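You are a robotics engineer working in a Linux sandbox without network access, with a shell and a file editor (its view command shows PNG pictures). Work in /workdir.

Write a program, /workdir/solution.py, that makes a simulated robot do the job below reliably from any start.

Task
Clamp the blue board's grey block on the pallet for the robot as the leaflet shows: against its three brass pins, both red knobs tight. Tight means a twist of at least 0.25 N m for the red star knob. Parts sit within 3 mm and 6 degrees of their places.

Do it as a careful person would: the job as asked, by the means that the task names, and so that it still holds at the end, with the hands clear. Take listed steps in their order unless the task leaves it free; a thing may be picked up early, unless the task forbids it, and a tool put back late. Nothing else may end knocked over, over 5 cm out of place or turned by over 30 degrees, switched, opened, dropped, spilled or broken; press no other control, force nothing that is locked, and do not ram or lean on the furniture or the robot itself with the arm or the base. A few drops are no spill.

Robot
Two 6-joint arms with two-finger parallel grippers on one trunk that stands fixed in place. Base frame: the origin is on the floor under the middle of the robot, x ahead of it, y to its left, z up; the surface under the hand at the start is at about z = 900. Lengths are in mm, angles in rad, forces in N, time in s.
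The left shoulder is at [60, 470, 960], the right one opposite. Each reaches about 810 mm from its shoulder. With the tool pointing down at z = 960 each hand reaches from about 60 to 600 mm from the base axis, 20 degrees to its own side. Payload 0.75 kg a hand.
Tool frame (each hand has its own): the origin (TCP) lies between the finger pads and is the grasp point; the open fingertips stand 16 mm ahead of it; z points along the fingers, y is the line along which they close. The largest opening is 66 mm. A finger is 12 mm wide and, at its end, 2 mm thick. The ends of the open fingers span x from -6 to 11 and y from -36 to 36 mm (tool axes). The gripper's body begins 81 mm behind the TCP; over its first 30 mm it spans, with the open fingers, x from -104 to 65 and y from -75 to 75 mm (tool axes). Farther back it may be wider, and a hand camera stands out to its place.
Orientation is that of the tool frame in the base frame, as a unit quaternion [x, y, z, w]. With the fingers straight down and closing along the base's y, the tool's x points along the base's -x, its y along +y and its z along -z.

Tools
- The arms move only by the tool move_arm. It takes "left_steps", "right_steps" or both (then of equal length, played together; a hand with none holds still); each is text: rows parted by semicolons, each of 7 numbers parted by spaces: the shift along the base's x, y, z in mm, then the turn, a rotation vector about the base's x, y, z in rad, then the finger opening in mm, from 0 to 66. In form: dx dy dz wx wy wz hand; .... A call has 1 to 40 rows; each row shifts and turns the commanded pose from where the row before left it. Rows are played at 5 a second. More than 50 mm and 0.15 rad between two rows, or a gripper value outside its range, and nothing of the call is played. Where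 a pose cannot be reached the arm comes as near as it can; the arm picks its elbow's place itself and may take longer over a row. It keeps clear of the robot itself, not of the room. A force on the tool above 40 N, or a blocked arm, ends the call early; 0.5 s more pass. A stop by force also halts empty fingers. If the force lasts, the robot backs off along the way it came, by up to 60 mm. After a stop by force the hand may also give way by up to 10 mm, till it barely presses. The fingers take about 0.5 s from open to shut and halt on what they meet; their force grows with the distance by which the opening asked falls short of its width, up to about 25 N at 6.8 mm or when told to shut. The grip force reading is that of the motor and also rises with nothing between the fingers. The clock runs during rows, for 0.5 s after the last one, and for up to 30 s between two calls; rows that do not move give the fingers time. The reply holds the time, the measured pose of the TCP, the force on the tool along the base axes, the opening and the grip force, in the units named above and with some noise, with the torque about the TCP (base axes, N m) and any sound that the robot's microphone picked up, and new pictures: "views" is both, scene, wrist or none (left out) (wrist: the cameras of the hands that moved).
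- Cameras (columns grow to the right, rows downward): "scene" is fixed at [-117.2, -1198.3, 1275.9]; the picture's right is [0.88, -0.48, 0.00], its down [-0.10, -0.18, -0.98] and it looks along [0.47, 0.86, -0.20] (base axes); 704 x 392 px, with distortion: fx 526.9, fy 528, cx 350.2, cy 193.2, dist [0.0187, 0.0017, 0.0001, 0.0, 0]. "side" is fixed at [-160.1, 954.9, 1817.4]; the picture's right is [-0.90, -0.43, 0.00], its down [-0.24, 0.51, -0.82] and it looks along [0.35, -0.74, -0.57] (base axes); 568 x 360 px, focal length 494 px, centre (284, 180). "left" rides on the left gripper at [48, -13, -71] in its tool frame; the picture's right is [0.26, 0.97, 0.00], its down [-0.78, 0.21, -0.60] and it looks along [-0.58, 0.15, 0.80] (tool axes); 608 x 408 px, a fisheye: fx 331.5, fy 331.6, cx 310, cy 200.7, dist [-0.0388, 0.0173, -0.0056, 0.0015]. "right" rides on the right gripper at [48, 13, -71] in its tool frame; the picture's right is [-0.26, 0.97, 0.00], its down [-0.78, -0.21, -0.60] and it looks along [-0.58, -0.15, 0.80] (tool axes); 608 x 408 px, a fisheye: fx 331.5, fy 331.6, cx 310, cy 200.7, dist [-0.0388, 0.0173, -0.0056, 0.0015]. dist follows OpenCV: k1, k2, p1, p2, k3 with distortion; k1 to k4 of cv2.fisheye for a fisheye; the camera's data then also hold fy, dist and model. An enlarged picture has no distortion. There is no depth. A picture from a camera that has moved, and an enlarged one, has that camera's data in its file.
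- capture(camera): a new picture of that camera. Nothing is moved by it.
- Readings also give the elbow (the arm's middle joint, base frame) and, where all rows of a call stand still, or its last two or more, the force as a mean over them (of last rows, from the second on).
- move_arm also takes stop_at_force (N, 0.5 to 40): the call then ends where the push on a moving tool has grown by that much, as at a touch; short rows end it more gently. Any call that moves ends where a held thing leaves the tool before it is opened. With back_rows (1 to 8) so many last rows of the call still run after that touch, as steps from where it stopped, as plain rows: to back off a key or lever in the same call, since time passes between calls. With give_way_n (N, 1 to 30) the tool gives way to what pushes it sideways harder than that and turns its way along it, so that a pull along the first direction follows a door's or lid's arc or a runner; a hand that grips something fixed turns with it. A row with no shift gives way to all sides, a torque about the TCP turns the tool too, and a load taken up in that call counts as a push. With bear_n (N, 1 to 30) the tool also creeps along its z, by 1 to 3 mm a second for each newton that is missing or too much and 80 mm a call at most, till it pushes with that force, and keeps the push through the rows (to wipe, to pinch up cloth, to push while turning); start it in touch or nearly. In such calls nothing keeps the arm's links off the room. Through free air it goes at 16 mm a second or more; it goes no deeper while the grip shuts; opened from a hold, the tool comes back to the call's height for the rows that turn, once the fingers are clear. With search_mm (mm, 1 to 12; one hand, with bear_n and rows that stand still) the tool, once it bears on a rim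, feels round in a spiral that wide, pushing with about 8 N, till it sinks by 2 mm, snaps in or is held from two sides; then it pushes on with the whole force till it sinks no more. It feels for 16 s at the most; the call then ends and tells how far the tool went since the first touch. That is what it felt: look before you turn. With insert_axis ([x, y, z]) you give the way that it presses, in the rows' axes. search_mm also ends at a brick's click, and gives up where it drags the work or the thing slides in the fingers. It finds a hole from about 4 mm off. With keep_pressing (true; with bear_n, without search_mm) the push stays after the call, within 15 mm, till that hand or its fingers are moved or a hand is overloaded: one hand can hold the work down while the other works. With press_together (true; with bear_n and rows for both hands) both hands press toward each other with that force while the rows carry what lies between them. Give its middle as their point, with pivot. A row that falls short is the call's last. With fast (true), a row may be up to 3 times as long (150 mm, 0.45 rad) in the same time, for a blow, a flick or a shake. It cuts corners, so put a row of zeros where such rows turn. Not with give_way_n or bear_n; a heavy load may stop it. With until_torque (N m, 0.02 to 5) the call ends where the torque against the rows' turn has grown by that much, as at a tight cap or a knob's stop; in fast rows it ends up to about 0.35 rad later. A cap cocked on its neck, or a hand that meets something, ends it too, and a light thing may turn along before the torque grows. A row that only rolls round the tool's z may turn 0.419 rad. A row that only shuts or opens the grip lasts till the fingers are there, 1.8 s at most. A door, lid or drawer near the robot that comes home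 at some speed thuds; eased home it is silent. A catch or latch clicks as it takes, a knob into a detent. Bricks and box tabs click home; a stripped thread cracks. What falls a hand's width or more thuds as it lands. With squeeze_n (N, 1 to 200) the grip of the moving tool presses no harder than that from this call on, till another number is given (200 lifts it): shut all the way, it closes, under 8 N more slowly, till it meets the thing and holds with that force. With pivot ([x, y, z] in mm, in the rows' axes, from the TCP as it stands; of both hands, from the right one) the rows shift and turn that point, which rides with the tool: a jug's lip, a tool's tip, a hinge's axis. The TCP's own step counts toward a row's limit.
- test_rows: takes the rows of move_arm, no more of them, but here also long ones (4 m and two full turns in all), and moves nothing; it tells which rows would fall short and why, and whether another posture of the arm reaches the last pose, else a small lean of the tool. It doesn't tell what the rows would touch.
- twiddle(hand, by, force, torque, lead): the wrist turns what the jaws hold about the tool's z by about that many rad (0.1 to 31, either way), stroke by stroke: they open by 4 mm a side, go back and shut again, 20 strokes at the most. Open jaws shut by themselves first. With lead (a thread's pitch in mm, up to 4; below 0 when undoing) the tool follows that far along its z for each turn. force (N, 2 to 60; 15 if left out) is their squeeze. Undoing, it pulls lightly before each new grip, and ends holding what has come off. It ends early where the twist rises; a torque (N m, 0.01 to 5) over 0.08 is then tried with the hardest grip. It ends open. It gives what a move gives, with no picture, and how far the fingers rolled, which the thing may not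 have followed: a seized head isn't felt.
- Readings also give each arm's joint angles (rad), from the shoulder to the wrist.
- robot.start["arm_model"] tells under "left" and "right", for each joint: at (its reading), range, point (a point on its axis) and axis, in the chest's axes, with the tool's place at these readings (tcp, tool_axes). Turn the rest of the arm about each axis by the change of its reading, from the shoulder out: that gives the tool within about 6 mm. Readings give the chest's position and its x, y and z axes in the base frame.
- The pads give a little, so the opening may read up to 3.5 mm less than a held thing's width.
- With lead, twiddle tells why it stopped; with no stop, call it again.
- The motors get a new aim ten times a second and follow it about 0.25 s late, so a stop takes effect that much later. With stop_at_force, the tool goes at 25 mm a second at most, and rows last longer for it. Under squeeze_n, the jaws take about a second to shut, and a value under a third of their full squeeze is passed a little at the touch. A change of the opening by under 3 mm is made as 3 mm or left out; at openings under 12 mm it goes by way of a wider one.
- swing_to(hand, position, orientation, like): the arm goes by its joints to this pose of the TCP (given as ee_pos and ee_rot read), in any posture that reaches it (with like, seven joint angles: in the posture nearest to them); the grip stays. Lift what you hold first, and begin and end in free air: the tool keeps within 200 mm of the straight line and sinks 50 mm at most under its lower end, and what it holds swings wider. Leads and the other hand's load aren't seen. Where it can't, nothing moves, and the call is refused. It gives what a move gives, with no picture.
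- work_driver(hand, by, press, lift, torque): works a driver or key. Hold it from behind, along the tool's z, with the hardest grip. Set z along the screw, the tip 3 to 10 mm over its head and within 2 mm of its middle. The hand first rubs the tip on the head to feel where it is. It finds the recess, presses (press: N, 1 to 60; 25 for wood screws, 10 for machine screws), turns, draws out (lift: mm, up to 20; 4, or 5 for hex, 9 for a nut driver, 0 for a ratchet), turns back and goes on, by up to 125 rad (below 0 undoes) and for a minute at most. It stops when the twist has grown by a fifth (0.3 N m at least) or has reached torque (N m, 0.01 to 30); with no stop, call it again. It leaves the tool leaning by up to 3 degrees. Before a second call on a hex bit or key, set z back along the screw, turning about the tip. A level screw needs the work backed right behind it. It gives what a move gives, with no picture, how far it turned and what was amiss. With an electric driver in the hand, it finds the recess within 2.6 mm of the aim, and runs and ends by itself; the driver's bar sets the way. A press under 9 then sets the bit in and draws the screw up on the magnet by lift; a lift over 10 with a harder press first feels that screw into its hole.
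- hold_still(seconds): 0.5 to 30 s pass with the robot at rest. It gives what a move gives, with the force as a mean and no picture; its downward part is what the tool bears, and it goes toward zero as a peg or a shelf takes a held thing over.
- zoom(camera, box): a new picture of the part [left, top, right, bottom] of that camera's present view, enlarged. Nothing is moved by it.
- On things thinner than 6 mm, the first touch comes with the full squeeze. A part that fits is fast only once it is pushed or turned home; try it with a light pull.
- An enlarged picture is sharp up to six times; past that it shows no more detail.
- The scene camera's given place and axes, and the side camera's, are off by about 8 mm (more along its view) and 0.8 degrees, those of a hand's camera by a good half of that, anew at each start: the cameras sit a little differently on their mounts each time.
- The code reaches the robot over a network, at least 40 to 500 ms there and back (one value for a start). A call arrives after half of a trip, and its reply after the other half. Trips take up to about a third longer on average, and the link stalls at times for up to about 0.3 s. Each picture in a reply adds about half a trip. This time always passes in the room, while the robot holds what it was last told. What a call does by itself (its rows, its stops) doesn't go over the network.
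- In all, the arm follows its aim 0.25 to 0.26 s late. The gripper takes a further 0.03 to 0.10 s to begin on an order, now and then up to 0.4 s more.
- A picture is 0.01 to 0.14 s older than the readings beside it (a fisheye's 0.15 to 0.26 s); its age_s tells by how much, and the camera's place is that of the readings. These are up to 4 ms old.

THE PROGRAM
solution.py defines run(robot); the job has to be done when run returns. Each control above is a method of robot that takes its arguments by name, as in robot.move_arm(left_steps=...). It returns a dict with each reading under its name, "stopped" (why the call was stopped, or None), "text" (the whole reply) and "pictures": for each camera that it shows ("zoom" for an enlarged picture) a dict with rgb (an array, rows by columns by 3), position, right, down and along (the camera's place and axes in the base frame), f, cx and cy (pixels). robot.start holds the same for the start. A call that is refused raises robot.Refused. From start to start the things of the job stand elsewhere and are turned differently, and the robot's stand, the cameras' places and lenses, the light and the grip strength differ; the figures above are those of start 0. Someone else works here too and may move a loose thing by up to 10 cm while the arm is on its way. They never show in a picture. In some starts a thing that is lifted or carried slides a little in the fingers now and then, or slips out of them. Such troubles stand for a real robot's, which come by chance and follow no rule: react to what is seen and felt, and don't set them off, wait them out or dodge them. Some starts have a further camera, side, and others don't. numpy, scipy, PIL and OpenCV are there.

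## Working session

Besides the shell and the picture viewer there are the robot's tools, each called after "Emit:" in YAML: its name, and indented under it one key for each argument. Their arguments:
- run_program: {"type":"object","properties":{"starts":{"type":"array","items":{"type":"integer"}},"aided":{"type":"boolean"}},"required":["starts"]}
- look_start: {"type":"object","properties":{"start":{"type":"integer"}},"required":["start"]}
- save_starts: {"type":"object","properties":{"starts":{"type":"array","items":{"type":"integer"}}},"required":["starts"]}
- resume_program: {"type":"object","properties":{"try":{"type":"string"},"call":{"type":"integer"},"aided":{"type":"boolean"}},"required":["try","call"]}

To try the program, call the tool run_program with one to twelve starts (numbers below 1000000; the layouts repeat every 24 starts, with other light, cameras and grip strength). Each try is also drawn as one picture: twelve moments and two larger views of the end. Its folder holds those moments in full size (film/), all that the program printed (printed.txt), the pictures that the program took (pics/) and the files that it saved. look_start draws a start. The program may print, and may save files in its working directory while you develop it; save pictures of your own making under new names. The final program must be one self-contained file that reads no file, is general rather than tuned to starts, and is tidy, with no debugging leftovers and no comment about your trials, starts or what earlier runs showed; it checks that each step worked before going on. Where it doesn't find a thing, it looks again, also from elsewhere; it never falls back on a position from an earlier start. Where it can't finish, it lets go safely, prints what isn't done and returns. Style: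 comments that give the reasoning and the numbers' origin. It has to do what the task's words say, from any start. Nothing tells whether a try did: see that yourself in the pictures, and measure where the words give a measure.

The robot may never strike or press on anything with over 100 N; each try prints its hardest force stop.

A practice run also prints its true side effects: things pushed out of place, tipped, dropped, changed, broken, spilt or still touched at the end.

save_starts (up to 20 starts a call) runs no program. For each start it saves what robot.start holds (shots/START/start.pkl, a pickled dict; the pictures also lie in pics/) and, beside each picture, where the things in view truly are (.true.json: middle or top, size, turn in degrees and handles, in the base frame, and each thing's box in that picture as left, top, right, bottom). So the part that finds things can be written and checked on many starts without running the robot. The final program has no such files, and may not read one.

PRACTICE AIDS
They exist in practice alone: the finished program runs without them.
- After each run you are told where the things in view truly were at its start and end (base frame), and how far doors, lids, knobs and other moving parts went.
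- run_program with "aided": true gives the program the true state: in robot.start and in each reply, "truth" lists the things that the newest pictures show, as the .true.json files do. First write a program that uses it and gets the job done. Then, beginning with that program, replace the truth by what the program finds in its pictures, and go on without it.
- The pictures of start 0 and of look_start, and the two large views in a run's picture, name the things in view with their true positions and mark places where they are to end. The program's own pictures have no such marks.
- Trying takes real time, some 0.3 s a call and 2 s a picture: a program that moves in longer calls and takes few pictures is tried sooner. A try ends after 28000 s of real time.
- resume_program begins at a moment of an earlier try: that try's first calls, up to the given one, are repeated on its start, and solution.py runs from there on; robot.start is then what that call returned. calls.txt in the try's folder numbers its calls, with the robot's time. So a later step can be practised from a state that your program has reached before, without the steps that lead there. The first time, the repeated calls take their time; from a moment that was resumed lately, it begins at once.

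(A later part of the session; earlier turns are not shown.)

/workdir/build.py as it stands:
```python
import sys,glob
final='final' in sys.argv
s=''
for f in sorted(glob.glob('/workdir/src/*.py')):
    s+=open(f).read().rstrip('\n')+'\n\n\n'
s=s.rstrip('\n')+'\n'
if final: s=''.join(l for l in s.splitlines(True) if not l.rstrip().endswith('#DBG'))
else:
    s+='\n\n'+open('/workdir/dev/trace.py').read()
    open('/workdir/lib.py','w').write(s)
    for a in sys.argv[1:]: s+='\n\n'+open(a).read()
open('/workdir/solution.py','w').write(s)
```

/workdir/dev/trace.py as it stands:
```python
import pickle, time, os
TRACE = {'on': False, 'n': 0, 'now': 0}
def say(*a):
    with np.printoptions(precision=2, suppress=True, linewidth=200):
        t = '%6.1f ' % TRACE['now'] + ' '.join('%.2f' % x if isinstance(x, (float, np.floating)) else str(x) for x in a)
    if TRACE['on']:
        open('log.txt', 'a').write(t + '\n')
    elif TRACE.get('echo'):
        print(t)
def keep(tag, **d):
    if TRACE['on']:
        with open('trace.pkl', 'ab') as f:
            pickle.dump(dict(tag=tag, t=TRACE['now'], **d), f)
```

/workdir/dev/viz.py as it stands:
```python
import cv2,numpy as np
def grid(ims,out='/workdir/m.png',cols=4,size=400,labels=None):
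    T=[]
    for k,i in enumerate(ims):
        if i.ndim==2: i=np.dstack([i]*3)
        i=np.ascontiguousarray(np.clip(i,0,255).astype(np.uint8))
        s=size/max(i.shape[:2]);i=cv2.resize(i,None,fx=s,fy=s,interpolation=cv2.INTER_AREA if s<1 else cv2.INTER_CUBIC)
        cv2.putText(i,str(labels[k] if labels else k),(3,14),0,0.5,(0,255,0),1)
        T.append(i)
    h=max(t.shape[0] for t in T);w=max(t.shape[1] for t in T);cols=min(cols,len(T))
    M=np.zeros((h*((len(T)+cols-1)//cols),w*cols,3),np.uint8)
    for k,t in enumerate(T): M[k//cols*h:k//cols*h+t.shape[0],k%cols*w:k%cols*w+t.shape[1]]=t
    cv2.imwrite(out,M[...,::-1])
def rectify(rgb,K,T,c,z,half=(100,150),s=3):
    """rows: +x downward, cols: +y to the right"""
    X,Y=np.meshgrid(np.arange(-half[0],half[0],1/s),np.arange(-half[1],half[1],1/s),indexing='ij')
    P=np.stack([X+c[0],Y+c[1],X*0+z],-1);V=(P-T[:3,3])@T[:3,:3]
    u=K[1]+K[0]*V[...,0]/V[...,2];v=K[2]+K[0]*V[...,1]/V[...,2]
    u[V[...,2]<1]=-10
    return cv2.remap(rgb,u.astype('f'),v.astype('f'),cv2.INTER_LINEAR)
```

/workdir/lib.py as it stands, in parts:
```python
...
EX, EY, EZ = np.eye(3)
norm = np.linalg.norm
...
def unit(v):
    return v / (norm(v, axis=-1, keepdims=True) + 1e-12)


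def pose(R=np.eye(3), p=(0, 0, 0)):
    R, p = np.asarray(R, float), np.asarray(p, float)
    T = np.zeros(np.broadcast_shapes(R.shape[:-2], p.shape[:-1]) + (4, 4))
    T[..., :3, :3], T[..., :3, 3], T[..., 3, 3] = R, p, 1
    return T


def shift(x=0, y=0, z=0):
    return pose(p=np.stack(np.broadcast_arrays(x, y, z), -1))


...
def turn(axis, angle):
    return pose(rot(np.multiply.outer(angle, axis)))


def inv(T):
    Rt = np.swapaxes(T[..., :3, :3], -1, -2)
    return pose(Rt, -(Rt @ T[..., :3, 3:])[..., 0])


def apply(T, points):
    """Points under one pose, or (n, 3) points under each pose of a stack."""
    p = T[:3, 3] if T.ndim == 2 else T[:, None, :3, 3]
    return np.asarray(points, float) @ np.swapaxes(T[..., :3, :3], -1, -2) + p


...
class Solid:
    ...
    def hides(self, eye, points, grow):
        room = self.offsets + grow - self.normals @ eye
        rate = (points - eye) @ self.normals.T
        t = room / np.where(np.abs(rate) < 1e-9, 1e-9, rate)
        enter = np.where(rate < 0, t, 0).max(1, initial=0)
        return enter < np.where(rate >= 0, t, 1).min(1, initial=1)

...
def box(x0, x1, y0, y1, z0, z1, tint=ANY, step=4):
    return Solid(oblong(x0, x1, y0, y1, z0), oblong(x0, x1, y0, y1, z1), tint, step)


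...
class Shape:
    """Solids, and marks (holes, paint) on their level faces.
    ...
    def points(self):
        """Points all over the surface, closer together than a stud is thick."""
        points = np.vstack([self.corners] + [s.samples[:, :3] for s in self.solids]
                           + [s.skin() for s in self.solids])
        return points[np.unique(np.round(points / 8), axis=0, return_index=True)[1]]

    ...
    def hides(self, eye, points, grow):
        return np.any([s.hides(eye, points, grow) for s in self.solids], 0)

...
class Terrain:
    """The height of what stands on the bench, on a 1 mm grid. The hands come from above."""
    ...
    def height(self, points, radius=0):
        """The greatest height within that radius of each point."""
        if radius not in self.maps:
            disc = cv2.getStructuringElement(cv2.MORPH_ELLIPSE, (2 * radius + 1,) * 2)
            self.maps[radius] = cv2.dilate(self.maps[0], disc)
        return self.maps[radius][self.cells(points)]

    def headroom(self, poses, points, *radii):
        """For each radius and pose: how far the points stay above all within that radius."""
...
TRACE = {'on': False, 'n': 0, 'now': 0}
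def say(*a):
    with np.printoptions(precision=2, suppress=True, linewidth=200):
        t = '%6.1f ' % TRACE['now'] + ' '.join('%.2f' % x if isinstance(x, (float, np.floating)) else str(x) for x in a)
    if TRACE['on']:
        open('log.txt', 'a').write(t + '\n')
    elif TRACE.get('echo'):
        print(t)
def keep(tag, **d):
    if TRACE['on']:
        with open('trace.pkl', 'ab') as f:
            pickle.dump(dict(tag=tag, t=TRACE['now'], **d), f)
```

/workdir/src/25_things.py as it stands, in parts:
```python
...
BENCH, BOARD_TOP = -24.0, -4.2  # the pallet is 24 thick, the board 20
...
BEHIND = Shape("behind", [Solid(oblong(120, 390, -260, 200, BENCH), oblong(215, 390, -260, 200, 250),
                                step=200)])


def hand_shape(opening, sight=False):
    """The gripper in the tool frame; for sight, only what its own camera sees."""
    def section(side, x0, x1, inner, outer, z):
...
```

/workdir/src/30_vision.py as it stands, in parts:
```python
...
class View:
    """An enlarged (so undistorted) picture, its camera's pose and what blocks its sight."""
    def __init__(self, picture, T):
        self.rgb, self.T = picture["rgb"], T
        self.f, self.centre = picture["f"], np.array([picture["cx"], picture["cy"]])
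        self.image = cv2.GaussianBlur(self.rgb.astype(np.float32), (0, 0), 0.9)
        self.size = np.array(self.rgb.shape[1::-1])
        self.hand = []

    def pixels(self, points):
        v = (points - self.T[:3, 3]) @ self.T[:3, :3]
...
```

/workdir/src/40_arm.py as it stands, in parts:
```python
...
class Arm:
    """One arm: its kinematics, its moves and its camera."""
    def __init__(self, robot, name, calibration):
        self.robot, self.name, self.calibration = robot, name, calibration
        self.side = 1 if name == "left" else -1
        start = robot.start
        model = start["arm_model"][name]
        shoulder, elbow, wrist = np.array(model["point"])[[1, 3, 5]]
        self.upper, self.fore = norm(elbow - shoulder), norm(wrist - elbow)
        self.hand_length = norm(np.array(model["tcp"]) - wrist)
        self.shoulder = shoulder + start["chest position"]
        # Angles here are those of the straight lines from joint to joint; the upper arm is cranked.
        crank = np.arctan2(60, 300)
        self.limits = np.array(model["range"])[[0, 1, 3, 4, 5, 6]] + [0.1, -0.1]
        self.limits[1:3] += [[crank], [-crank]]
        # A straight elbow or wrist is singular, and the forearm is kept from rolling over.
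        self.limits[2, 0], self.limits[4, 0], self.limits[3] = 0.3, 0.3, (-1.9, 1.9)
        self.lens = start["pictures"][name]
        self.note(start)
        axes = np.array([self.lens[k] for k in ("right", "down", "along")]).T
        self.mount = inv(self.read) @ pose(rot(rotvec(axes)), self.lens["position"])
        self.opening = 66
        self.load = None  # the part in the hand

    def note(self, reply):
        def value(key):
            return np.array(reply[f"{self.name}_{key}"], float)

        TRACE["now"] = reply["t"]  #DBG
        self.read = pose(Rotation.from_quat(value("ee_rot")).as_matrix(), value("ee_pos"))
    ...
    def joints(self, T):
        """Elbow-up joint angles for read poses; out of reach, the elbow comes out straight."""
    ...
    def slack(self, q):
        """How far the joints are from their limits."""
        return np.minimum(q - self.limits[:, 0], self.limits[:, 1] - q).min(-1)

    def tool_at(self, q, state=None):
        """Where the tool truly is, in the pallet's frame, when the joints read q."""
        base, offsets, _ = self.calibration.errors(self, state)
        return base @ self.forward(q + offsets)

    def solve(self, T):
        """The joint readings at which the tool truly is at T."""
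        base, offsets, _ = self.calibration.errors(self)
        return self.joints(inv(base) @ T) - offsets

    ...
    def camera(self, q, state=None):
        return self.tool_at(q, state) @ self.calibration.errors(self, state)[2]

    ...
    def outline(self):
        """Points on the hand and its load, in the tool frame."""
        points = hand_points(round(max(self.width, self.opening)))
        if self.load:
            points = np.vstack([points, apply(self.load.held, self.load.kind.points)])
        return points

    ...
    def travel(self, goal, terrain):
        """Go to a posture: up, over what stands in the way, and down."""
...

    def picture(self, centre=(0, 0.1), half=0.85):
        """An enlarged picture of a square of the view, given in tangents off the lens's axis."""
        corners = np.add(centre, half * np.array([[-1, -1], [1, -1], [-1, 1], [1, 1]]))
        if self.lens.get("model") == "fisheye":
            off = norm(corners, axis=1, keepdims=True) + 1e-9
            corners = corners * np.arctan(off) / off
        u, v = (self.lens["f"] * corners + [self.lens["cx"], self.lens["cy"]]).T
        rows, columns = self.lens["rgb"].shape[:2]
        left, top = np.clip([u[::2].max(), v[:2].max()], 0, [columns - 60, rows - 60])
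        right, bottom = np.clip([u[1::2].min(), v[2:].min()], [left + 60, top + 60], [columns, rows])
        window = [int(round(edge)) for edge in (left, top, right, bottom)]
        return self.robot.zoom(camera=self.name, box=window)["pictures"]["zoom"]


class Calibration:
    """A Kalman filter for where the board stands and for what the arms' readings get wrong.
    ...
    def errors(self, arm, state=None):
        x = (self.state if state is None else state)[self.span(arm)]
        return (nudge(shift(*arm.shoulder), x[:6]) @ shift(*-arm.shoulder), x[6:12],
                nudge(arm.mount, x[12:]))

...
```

```bash
cd /workdir; cat > src/50_scene.py <<'E'
# ---------------------------------------------------------------- what the robot knows

class Part:
    def __init__(self, kind, T):
        self.kind, self.T = kind, T
        self.held = None  # its pose in the tool frame, while a hand holds it
        self.goal = None  # its place on the pallet, once it is seen to be there


class Scene:
    """The arms, the things found so far, and the ways to look at them."""

    def __init__(self, robot):
        self.calibration = Calibration()
        self.arms = [Arm(robot, name, self.calibration) for name in ("left", "right")]
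        self.out = list(self.arms)  # the arms that are not parked
        self.random = np.random.default_rng(0)
        self.fixtures, self.parts = {}, []
        self.clutter = [(UNSEEN, np.eye(4))]

    def things(self, *without):
        """The shapes and poses of all that was found and is not in a hand."""
        return ([(shape, place(None)) for shape, place in self.fixtures.items() if shape not in without]
                + [(p.kind, p.T) for p in self.parts if p.held is None and p not in without])

    def terrain(self, *without):
        return Terrain(self.things(*without) + self.clutter)

    def park(self, arm):
        if arm in self.out:
            beside = shift(*arm.shoulder + [230, 0, 200]) @ turn(EY, np.pi)
            arm.travel(arm.joints(beside), self.terrain())
            self.out.remove(arm)

    def go(self, arm, posture):
        """Only one arm at a time is over the work."""
        for other in self.arms:
            if other is not arm:
                self.park(other)
        self.out = [arm]
        arm.travel(posture, self.terrain())

    def viewpoint(self, arm, points, near, earlier=(), without=()):
        """The posture whose picture adds most to the earlier views of the points, and how much."""
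        a, b, c, d = self.random.random((4, 4000))
        cameras = (pose(p=self.random.choice(points, len(a))) @ turn(EZ, 2 * np.pi * a)
                   @ turn(EY, np.sqrt(b)) @ shift(z=near * (0.9 + 1.3 * c ** 2))
                   @ turn(EY, np.pi) @ turn(EZ, 2 * np.pi * d) @ turn(EX, -0.2))
        tools = cameras @ inv(self.calibration.errors(arm)[2])
        q = arm.solve(tools)
        picks = np.flatnonzero((arm.slack(q) > 0) & (tools[:, 2, 2] < -0.6))[:300]
        picks = picks[self.terrain().headroom(tools[picks], arm.outline(), 12)[0] > 25]
        if not len(picks):
            return None, 0
        cameras, q = cameras[picks], q[picks]
        terrain = Terrain(self.things(*without))
        worth = sight(cameras, points, near, terrain, arm.blind)
        rays = unit(cameras[:, None, :3, 3] - points)
        for view in earlier:
            # A second view is worth half, and only if it comes from 30 degrees away.
            apart = norm(rays - unit(view.T[:3, 3] - points), axis=2)
            had = sight(view.T[None], points, near, terrain, view.arm.blind)
            worth *= 1 - np.minimum(2 * had, 1) * (1 - np.minimum(apart, 0.5))
        worth = worth.mean(1)
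        best = np.argmax(worth * (1 - 0.06 * np.abs(q - arm.posture).max(1)))
        return q[best], worth[best]

    def look(self, arm):
        """Take a wide picture, and learn from it where the camera truly is."""
        view = View(arm.picture(), np.eye(4))
        view.arm, view.posture, view.width = arm, arm.posture, arm.width
        keep("view", arm=arm.name, q=arm.posture, width=arm.width, pic=view.picture)  #DBG
        self.place_view(view)
        return view

    def place_view(self, view):
        view.T = view.arm.camera(view.posture)
        view.hand = [(hand_shape(view.width, True), view.arm.tool_at(view.posture))]


def sight(cameras, points, near, terrain, blind):
    """How well each camera sees each point: 1 from near, less from afar, 0 if it is hidden."""
    local = apply(inv(cameras), points)
    tangents = local[..., :2] / np.maximum(local[..., 2:], 1)
    u, v = np.moveaxis(np.clip(np.round(20 * tangents) + 20, 0, 40).astype(int), -1, 0)
    rays = cameras[:, None, :3, 3] - points
    probes = points[:, None] + unit(rays)[:, :, None] * np.arange(8, 100, 10)[:, None]
    free = (probes[..., 2] > terrain.height(probes)).all(2)
    return free * ~blind[u, v] * np.minimum(near / norm(rays, axis=2), 1) ** 2
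E
python3 - <<'E'
s=open('src/40_arm.py').read()
s=s.replace('''        self.load = None  # the part in the hand
''','''        self.load = None  # the part in the hand
        # Which directions (tangents, in steps of 0.05) are off the picture or behind a finger.
        tangents = np.moveaxis(np.mgrid[-20:21, -20:21], 0, -1).reshape(-1, 2) / 20
        far = apply(self.mount, 300 * np.c_[tangents, np.ones(len(tangents))])
        self.blind = (hand_shape(66, True).hides(self.mount[:3, 3], far, 4)
                      | (np.abs(tangents) > [0.67, 0.57]).any(1)).reshape(41, 41)
''').replace("centre=(0, 0.1), half=0.85","centre=(0, 0), half=0.75")
open('src/40_arm.py','w').write(s)
s=open('src/25_things.py').read()
s=s.replace('''                                step=200)])
''','''                                step=200)])
# Until the pallet is found, the hands stay high and near the robot.
UNSEEN = Shape("unseen", [box(-500, 800, -900, 900, BENCH, 110, step=900),
                          box(540, 800, -900, 900, BENCH, 300, step=900)])
''')
open('src/25_things.py','w').write(s)
s=open('src/30_vision.py').read()
s=s.replace('''        self.hand = []
''','''        self.hand = []
        self.picture = picture  #DBG
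''')
open('src/30_vision.py','w').write(s)
E
cat > dev/e4.py <<'E'
def run(robot):
    TRACE['on']=True
    S=Scene(robot);keep('start',start=robot.start)
    for a in S.arms: S.park(a)
    for a in S.arms:
        V=[];P=np.array([(x,a.side*y,0) for x in range(350,601,25) for y in range(-50,401,25)])
        for i in range(3):
            t=time.time();q,w=S.viewpoint(a,P,330,V);say(q,w,time.time()-t);S.go(a,q);V.append(S.look(a));say(a.posture-q)
E
python3 build.py dev/e4.py
```

```text
(no output)
```

Emit:
run_program:
  starts: [0,2,4,6,9,10]
  aided: true

```text
start 0: the program ran to its end; ended at 46 s after 15 calls; force stops 0; side effects: none; picture: runs/008_start0/film.png
truly, at the start (base frame, mm): brass stop pin middle [320.0, -206.0, 925.0], turned -90.0 degrees; brass stop pin middle [320.0, -256.0, 925.0], turned -90.0 degrees; brass stop pin middle [320.0, -306.0, 925.0], turned -90.0 degrees; small grey block middle [380.0, -256.0, 952.0], turned -90.0 degrees; heel pillar middle [518.0, -238.0, 911.0], turned 90.0 degrees; black clamp strap middle [317.0, -416.0, 933.0], turned -90.0 degrees; heel pillar middle [366.0, -144.0, 943.0], turned 112.0 degrees; black clamp strap middle [377.0, -416.0, 933.0], turned -90.0 degrees; red star knob middle [443.0, -361.0, 935.0], turned -90.0 degrees; red star knob middle [442.0, -441.0, 935.0], turned -90.0 degrees; clamp kit board middle [380.0, -331.0, 913.0], turned -90.0 degrees; red T-handle vice wrench middle [599.0, -301.0, 912.0], turned -85.0 degrees; swarf tin middle [590.0, -420.0, 925.0], turned -90.0 degrees; blue shop rag middle [622.0, 318.0, 901.0], its own corners [[506.0, 427.0, 901.0], [512.0, 209.0, 901.0], [732.0, 214.0, 901.0], [726.0, 432.0, 901.0]], 100%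 lying open
truly, at the end (base frame, mm): brass stop pin middle [320.0, -206.0, 925.0], turned -90.0 degrees; brass stop pin middle [320.0, -256.0, 925.0], turned -90.0 degrees; brass stop pin middle [320.0, -306.0, 925.0], turned -90.0 degrees; small grey block middle [380.0, -256.0, 952.0], turned -90.0 degrees; heel pillar middle [518.0, -238.0, 911.0], turned 90.0 degrees; black clamp strap middle [317.0, -416.0, 933.0], turned -90.0 degrees; heel pillar middle [366.0, -144.0, 943.0], turned 112.0 degrees; black clamp strap middle [377.0, -416.0, 933.0], turned -90.0 degrees; red star knob middle [443.0, -361.0, 935.0], turned -90.0 degrees; red star knob middle [442.0, -441.0, 935.0], turned -90.0 degrees; clamp kit board middle [380.0, -331.0, 913.0], turned -90.0 degrees; red T-handle vice wrench middle [599.0, -301.0, 912.0], turned -85.0 degrees; swarf curl middle [570.0, -420.0, 909.0], turned -99.0 degrees; swarf tin middle [590.0, -420.0, 925.0], turned -90.0 degrees; swarf curl middle [583.0, -423.0, 909.0], turned -93.0 degrees; swarf curl middle [597.0, -420.0, 909.0], turned -87.0 degrees

start 2: the program ran to its end; ended at 45 s after 15 calls; force stops 0; side effects: none; picture: runs/008_start2/film.png
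truly, at the start (base frame, mm): brass stop pin middle [385.0, 7.0, 919.0], turned 11.0 degrees; brass stop pin middle [332.0, -72.0, 919.0], turned 4.0 degrees; brass stop pin middle [330.0, -176.0, 919.0], turned 55.0 degrees; small grey block middle [440.0, -85.0, 952.0], turned -90.0 degrees; heel pillar middle [500.0, -325.0, 943.0], turned -90.0 degrees; black clamp strap middle [378.0, -245.0, 933.0], turned -90.0 degrees; heel pillar middle [425.0, 2.0, 943.0], turned -40.0 degrees; black clamp strap middle [438.0, -245.0, 933.0], turned -90.0 degrees; red star knob middle [503.0, -190.0, 935.0], turned -90.0 degrees; red star knob middle [503.0, -270.0, 935.0], turned -90.0 degrees; clamp kit board middle [440.0, -160.0, 913.0], turned -90.0 degrees; steel pallet middle [510.0, 170.0, 955.0], turned -90.0 degrees; red T-handle vice wrench middle [649.0, -151.0, 912.0], turned -85.0 degrees; swarf curl middle [620.0, -270.0, 909.0], turned -99.0 degrees; swarf curl middle [633.0, -273.0, 909.0], turned -93.0 degrees; swarf tin middle [640.0, -270.0, 925.0], turned -90.0 degrees
truly, at the end (base frame, mm): brass stop pin middle [385.0, 7.0, 919.0], turned 11.0 degrees; brass stop pin middle [332.0, -72.0, 919.0], turned 4.0 degrees; brass stop pin middle [330.0, -176.0, 919.0], turned 55.0 degrees; small grey block middle [440.0, -85.0, 952.0], turned -90.0 degrees; heel pillar middle [500.0, -325.0, 943.0], turned -90.0 degrees; black clamp strap middle [378.0, -245.0, 933.0], turned -90.0 degrees; heel pillar middle [425.0, 2.0, 943.0], turned -40.0 degrees; black clamp strap middle [438.0, -245.0, 933.0], turned -90.0 degrees; red star knob middle [503.0, -190.0, 935.0], turned -90.0 degrees; red star knob middle [503.0, -270.0, 935.0], turned -90.0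 degrees; clamp kit board middle [440.0, -160.0, 913.0], turned -90.0 degrees; red T-handle vice wrench middle [649.0, -151.0, 912.0], turned -85.0 degrees; swarf curl middle [620.0, -270.0, 909.0], turned -99.0 degrees; swarf tin middle [640.0, -270.0, 925.0], turned -90.0 degrees; swarf curl middle [633.0, -273.0, 909.0], turned -93.0 degrees; steel pallet middle [510.0, 170.0, 955.0], turned -90.0 degrees

start 4: the program ran to its end; ended at 49 s after 15 calls; force stops 0; side effects: none; picture: runs/008_start4/film.png
truly, at the start (base frame, mm): brass stop pin middle [330.0, 15.0, 925.0], turned -90.0 degrees; brass stop pin middle [330.0, -35.0, 925.0], turned -90.0 degrees; brass stop pin middle [278.0, -102.0, 919.0], turned -116.0 degrees; small grey block middle [390.0, -35.0, 952.0], turned -90.0 degrees; heel pillar middle [501.0, 58.0, 943.0], turned 93.0 degrees; black clamp strap middle [328.0, -195.0, 933.0], turned -90.0 degrees; heel pillar middle [489.0, -279.0, 943.0], turned 83.0 degrees; black clamp strap middle [388.0, -195.0, 933.0], turned -90.0 degrees; red star knob middle [453.0, -140.0, 935.0], turned -90.0 degrees; red star knob middle [453.0, -220.0, 935.0], turned -90.0 degrees; clamp kit board middle [390.0, -110.0, 913.0], turned -90.0 degrees; steel pallet middle [460.0, 220.0, 955.0], turned -90.0 degrees; red T-handle vice wrench middle [599.0, -101.0, 912.0], turned -85.0 degrees; swarf tin middle [590.0, -220.0, 925.0], turned -90.0 degrees; swarf curl middle [610.0, -223.0, 909.0], turned -81.0 degrees; paint brush middle [580.0, -410.0, 908.0], turned -82.0 degrees
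truly, at the end (base frame, mm): brass stop pin middle [330.0, 15.0, 925.0], turned -90.0 degrees; brass stop pin middle [330.0, -35.0, 925.0], turned -90.0 degrees; brass stop pin middle [278.0, -102.0, 919.0], turned -116.0 degrees; small grey block middle [390.0, -35.0, 952.0], turned -90.0 degrees; heel pillar middle [501.0, 58.0, 943.0], turned 93.0 degrees; black clamp strap middle [328.0, -195.0, 933.0], turned -90.0 degrees; heel pillar middle [489.0, -279.0, 943.0], turned 83.0 degrees; black clamp strap middle [388.0, -195.0, 933.0], turned -90.0 degrees; red star knob middle [453.0, -140.0, 935.0], turned -90.0 degrees; red star knob middle [453.0, -220.0, 935.0], turned -90.0 degrees; clamp kit board middle [390.0, -110.0, 913.0], turned -90.0 degrees; red T-handle vice wrench middle [599.0, -101.0, 912.0], turned -85.0 degrees; swarf curl middle [570.0, -220.0, 909.0], turned -99.0 degrees; swarf tin middle [590.0, -220.0, 925.0], turned -90.0 degrees; swarf curl middle [583.0, -223.0, 909.0], turned -93.0 degrees; steel pallet middle [460.0, 220.0, 955.0], turned -90.0 degrees

start 6: the program ran to its end; ended at 43 s after 15 calls; force stops 0; side effects: none; picture: runs/008_start6/film.png
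truly, at the start (base frame, mm): brass stop pin middle [282.0, 120.0, 919.0], turned -82.0 degrees; brass stop pin middle [278.0, 90.0, 919.0], turned -91.0 degrees; brass stop pin middle [330.0, 15.0, 925.0], turned -90.0 degrees; small grey block middle [390.0, 65.0, 952.0], turned -90.0 degrees; heel pillar middle [298.0, -180.0, 943.0], turned 133.0 degrees; black clamp strap middle [328.0, -95.0, 933.0], turned -90.0 degrees; heel pillar middle [505.0, 156.0, 943.0], turned -133.0 degrees; black clamp strap middle [388.0, -95.0, 933.0], turned -90.0 degrees; red star knob middle [453.0, -40.0, 935.0], turned -90.0 degrees; red star knob middle [453.0, -120.0, 935.0], turned -90.0 degrees; clamp kit board middle [390.0, -10.0, 913.0], turned -90.0 degrees; steel pallet middle [460.0, 320.0, 955.0], turned -90.0 degrees; red T-handle vice wrench middle [599.0, -1.0, 912.0], turned -85.0 degrees; swarf tin middle [590.0, -120.0, 925.0], turned -90.0 degrees; swarf curl middle [597.0, -120.0, 909.0], turned -87.0 degrees; pallet leaflet middle [708.0, 278.0, 1033.0], turned -89.0 degrees
truly, at the end (base frame, mm): brass stop pin middle [282.0, 120.0, 919.0], turned -82.0 degrees; brass stop pin middle [278.0, 90.0, 919.0], turned -91.0 degrees; brass stop pin middle [330.0, 15.0, 925.0], turned -90.0 degrees; small grey block middle [390.0, 65.0, 952.0], turned -90.0 degrees; heel pillar middle [298.0, -180.0, 943.0], turned 133.0 degrees; black clamp strap middle [328.0, -95.0, 933.0], turned -90.0 degrees; heel pillar middle [505.0, 156.0, 943.0], turned -133.0 degrees; black clamp strap middle [388.0, -95.0, 933.0], turned -90.0 degrees; red star knob middle [453.0, -40.0, 935.0], turned -90.0 degrees; red star knob middle [453.0, -120.0, 935.0], turned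 -90.0 degrees; clamp kit board middle [390.0, -10.0, 913.0], turned -90.0 degrees; swarf curl middle [570.0, -120.0, 909.0], turned -99.0 degrees; swarf tin middle [590.0, -120.0, 925.0], turned -90.0 degrees; swarf curl middle [583.0, -123.0, 909.0], turned -93.0 degrees; swarf curl middle [597.0, -120.0, 909.0], turned -87.0 degrees; swarf curl middle [610.0, -123.0, 909.0], turned -81.0 degrees

start 9: the program ran to its end; ended at 42 s after 15 calls; force stops 0; side effects: none; picture: runs/008_start9/film.png
truly, at the start (base frame, mm): brass stop pin middle [386.0, -55.0, 919.0], turned 115.0 degrees; brass stop pin middle [442.0, -245.0, 925.0], turned -91.0 degrees; brass stop pin middle [382.0, -301.0, 919.0], turned 51.0 degrees; small grey block middle [502.0, -246.0, 952.0], turned -91.0 degrees; heel pillar middle [428.0, -126.0, 911.0], turned 179.0 degrees; black clamp strap middle [438.0, -405.0, 933.0], turned -91.0 degrees; heel pillar middle [562.0, -261.0, 952.0], turned -91.0 degrees; black clamp strap middle [498.0, -405.0, 933.0], turned -91.0 degrees; red star knob middle [564.0, -351.0, 935.0], turned -91.0 degrees; red star knob middle [563.0, -431.0, 935.0], turned -91.0 degrees; clamp kit board middle [501.0, -321.0, 913.0], turned -91.0 degrees
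truly, at the end (base frame, mm): brass stop pin middle [386.0, -55.0, 919.0], turned 115.0 degrees; brass stop pin middle [442.0, -245.0, 925.0], turned -91.0 degrees; brass stop pin middle [382.0, -301.0, 919.0], turned 51.0 degrees; small grey block middle [502.0, -246.0, 952.0], turned -91.0 degrees; heel pillar middle [428.0, -126.0, 911.0], turned 179.0 degrees; black clamp strap middle [438.0, -405.0, 933.0], turned -91.0 degrees; heel pillar middle [562.0, -261.0, 952.0], turned -91.0 degrees; black clamp strap middle [498.0, -405.0, 933.0], turned -91.0 degrees; red star knob middle [564.0, -351.0, 935.0], turned -91.0 degrees; red star knob middle [563.0, -431.0, 935.0], turned -91.0 degrees; clamp kit board middle [501.0, -321.0, 913.0], turned -91.0 degrees; steel pallet middle [560.0, 20.0, 955.0], turned -90.0 degrees; red T-handle vice wrench middle [699.0, -301.0, 912.0], turned -85.0 degrees

start 10: the program ran to its end; ended at 46 s after 15 calls; force stops 0; side effects: none; picture: runs/008_start10/film.png
truly, at the start (base frame, mm): brass stop pin middle [310.0, 60.0, 908.0], turned -90.0 degrees; brass stop pin middle [329.0, 30.0, 919.0], turned -69.0 degrees; brass stop pin middle [387.0, -40.0, 925.0], turned -90.0 degrees; small grey block middle [447.0, 10.0, 952.0], turned -90.0 degrees; heel pillar middle [329.0, -114.0, 943.0], turned 115.0 degrees; black clamp strap middle [385.0, -150.0, 933.0], turned -90.0 degrees; heel pillar middle [485.0, 124.0, 925.0], turned 173.0 degrees; black clamp strap middle [445.0, -150.0, 933.0], turned -90.0 degrees; red star knob middle [510.0, -96.0, 935.0], turned -90.0 degrees; red star knob middle [510.0, -176.0, 935.0], turned -90.0 degrees; clamp kit board middle [447.0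, -65.0, 913.0], turned -90.0 degrees; steel pallet middle [510.0, 270.0, 955.0], turned -90.0 degrees; red T-handle vice wrench middle [649.0, -51.0, 912.0], turned -85.0 degrees
truly, at the end (base frame, mm): brass stop pin middle [310.0, 60.0, 908.0], turned -90.0 degrees; brass stop pin middle [329.0, 30.0, 919.0], turned -69.0 degrees; brass stop pin middle [387.0, -40.0, 925.0], turned -90.0 degrees; small grey block middle [447.0, 10.0, 952.0], turned -90.0 degrees; heel pillar middle [329.0, -114.0, 943.0], turned 115.0 degrees; black clamp strap middle [385.0, -150.0, 933.0], turned -90.0 degrees; heel pillar middle [485.0, 124.0, 925.0], turned 173.0 degrees; black clamp strap middle [445.0, -150.0, 933.0], turned -90.0 degrees; red star knob middle [510.0, -96.0, 935.0], turned -90.0 degrees; red star knob middle [510.0, -176.0, 935.0], turned -90.0 degrees; clamp kit board middle [447.0, -65.0, 913.0], turned -90.0 degrees; steel pallet middle [510.0, 270.0, 955.0], turned -90.0 degrees; swarf tin middle [640.0, -170.0, 925.0], turned -90.0 degrees; red T-handle vice wrench middle [649.0, -51.0, 912.0], turned -85.0 degrees
```

```bash
cd /workdir; cat >> dev/dims.py <<'E'
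import glob,json,os
def load(run,s):
    L=[]
    with open(glob.glob(f'/workdir/runs/{int(run):03d}_*start{s}/trace.pkl')[0],'rb') as f:
        while True:
            try: L.append(pickle.load(f))
            except Exception: return L
class FR:
    def __init__(s,st): s.start=st
E
cat runs/008_start0/log.txt; python3 - <<'E'
from dev.dims import *
grid([l['pic']['rgb'] for s in (0,4,6,9) for l in load(8,s) if l['tag']=='view'],cols=6,size=260)
E
```

```text
   5.0 [-0.98  0.25  1.15  0.61  1.82  0.68] 0.62 0.87
  10.2 [ 0.   -0.01  0.01 -0.02  0.    0.  ]
  10.2 [ 0.16 -0.2   1.67 -0.34  1.52  1.65] 0.33 1.64
  14.8 [ 0.01 -0.   -0.01 -0.01  0.01 -0.01]
  14.8 [-0.87  0.79  0.3   0.37  1.68  2.76] 0.18 0.73
  21.5 [ 0.01  0.04 -0.05 -0.02  0.03  0.03]
  21.5 [ 0.83  0.24  1.06 -0.06  1.25  2.19] 0.57 0.77
  34.5 [ 0.01  0.01 -0.01 -0.03  0.04  0.02]
  34.5 [ 1.35  0.15  1.38 -0.56  1.14  2.48] 0.33 0.77
  38.2 [ 0.   -0.   -0.    0.01 -0.01 -0.01]
  38.2 [ 0.53  0.39  0.87 -0.18  2.   -1.02] 0.21 0.71
  45.5 [-0.01  0.03 -0.04  0.    0.05 -0.02]
```

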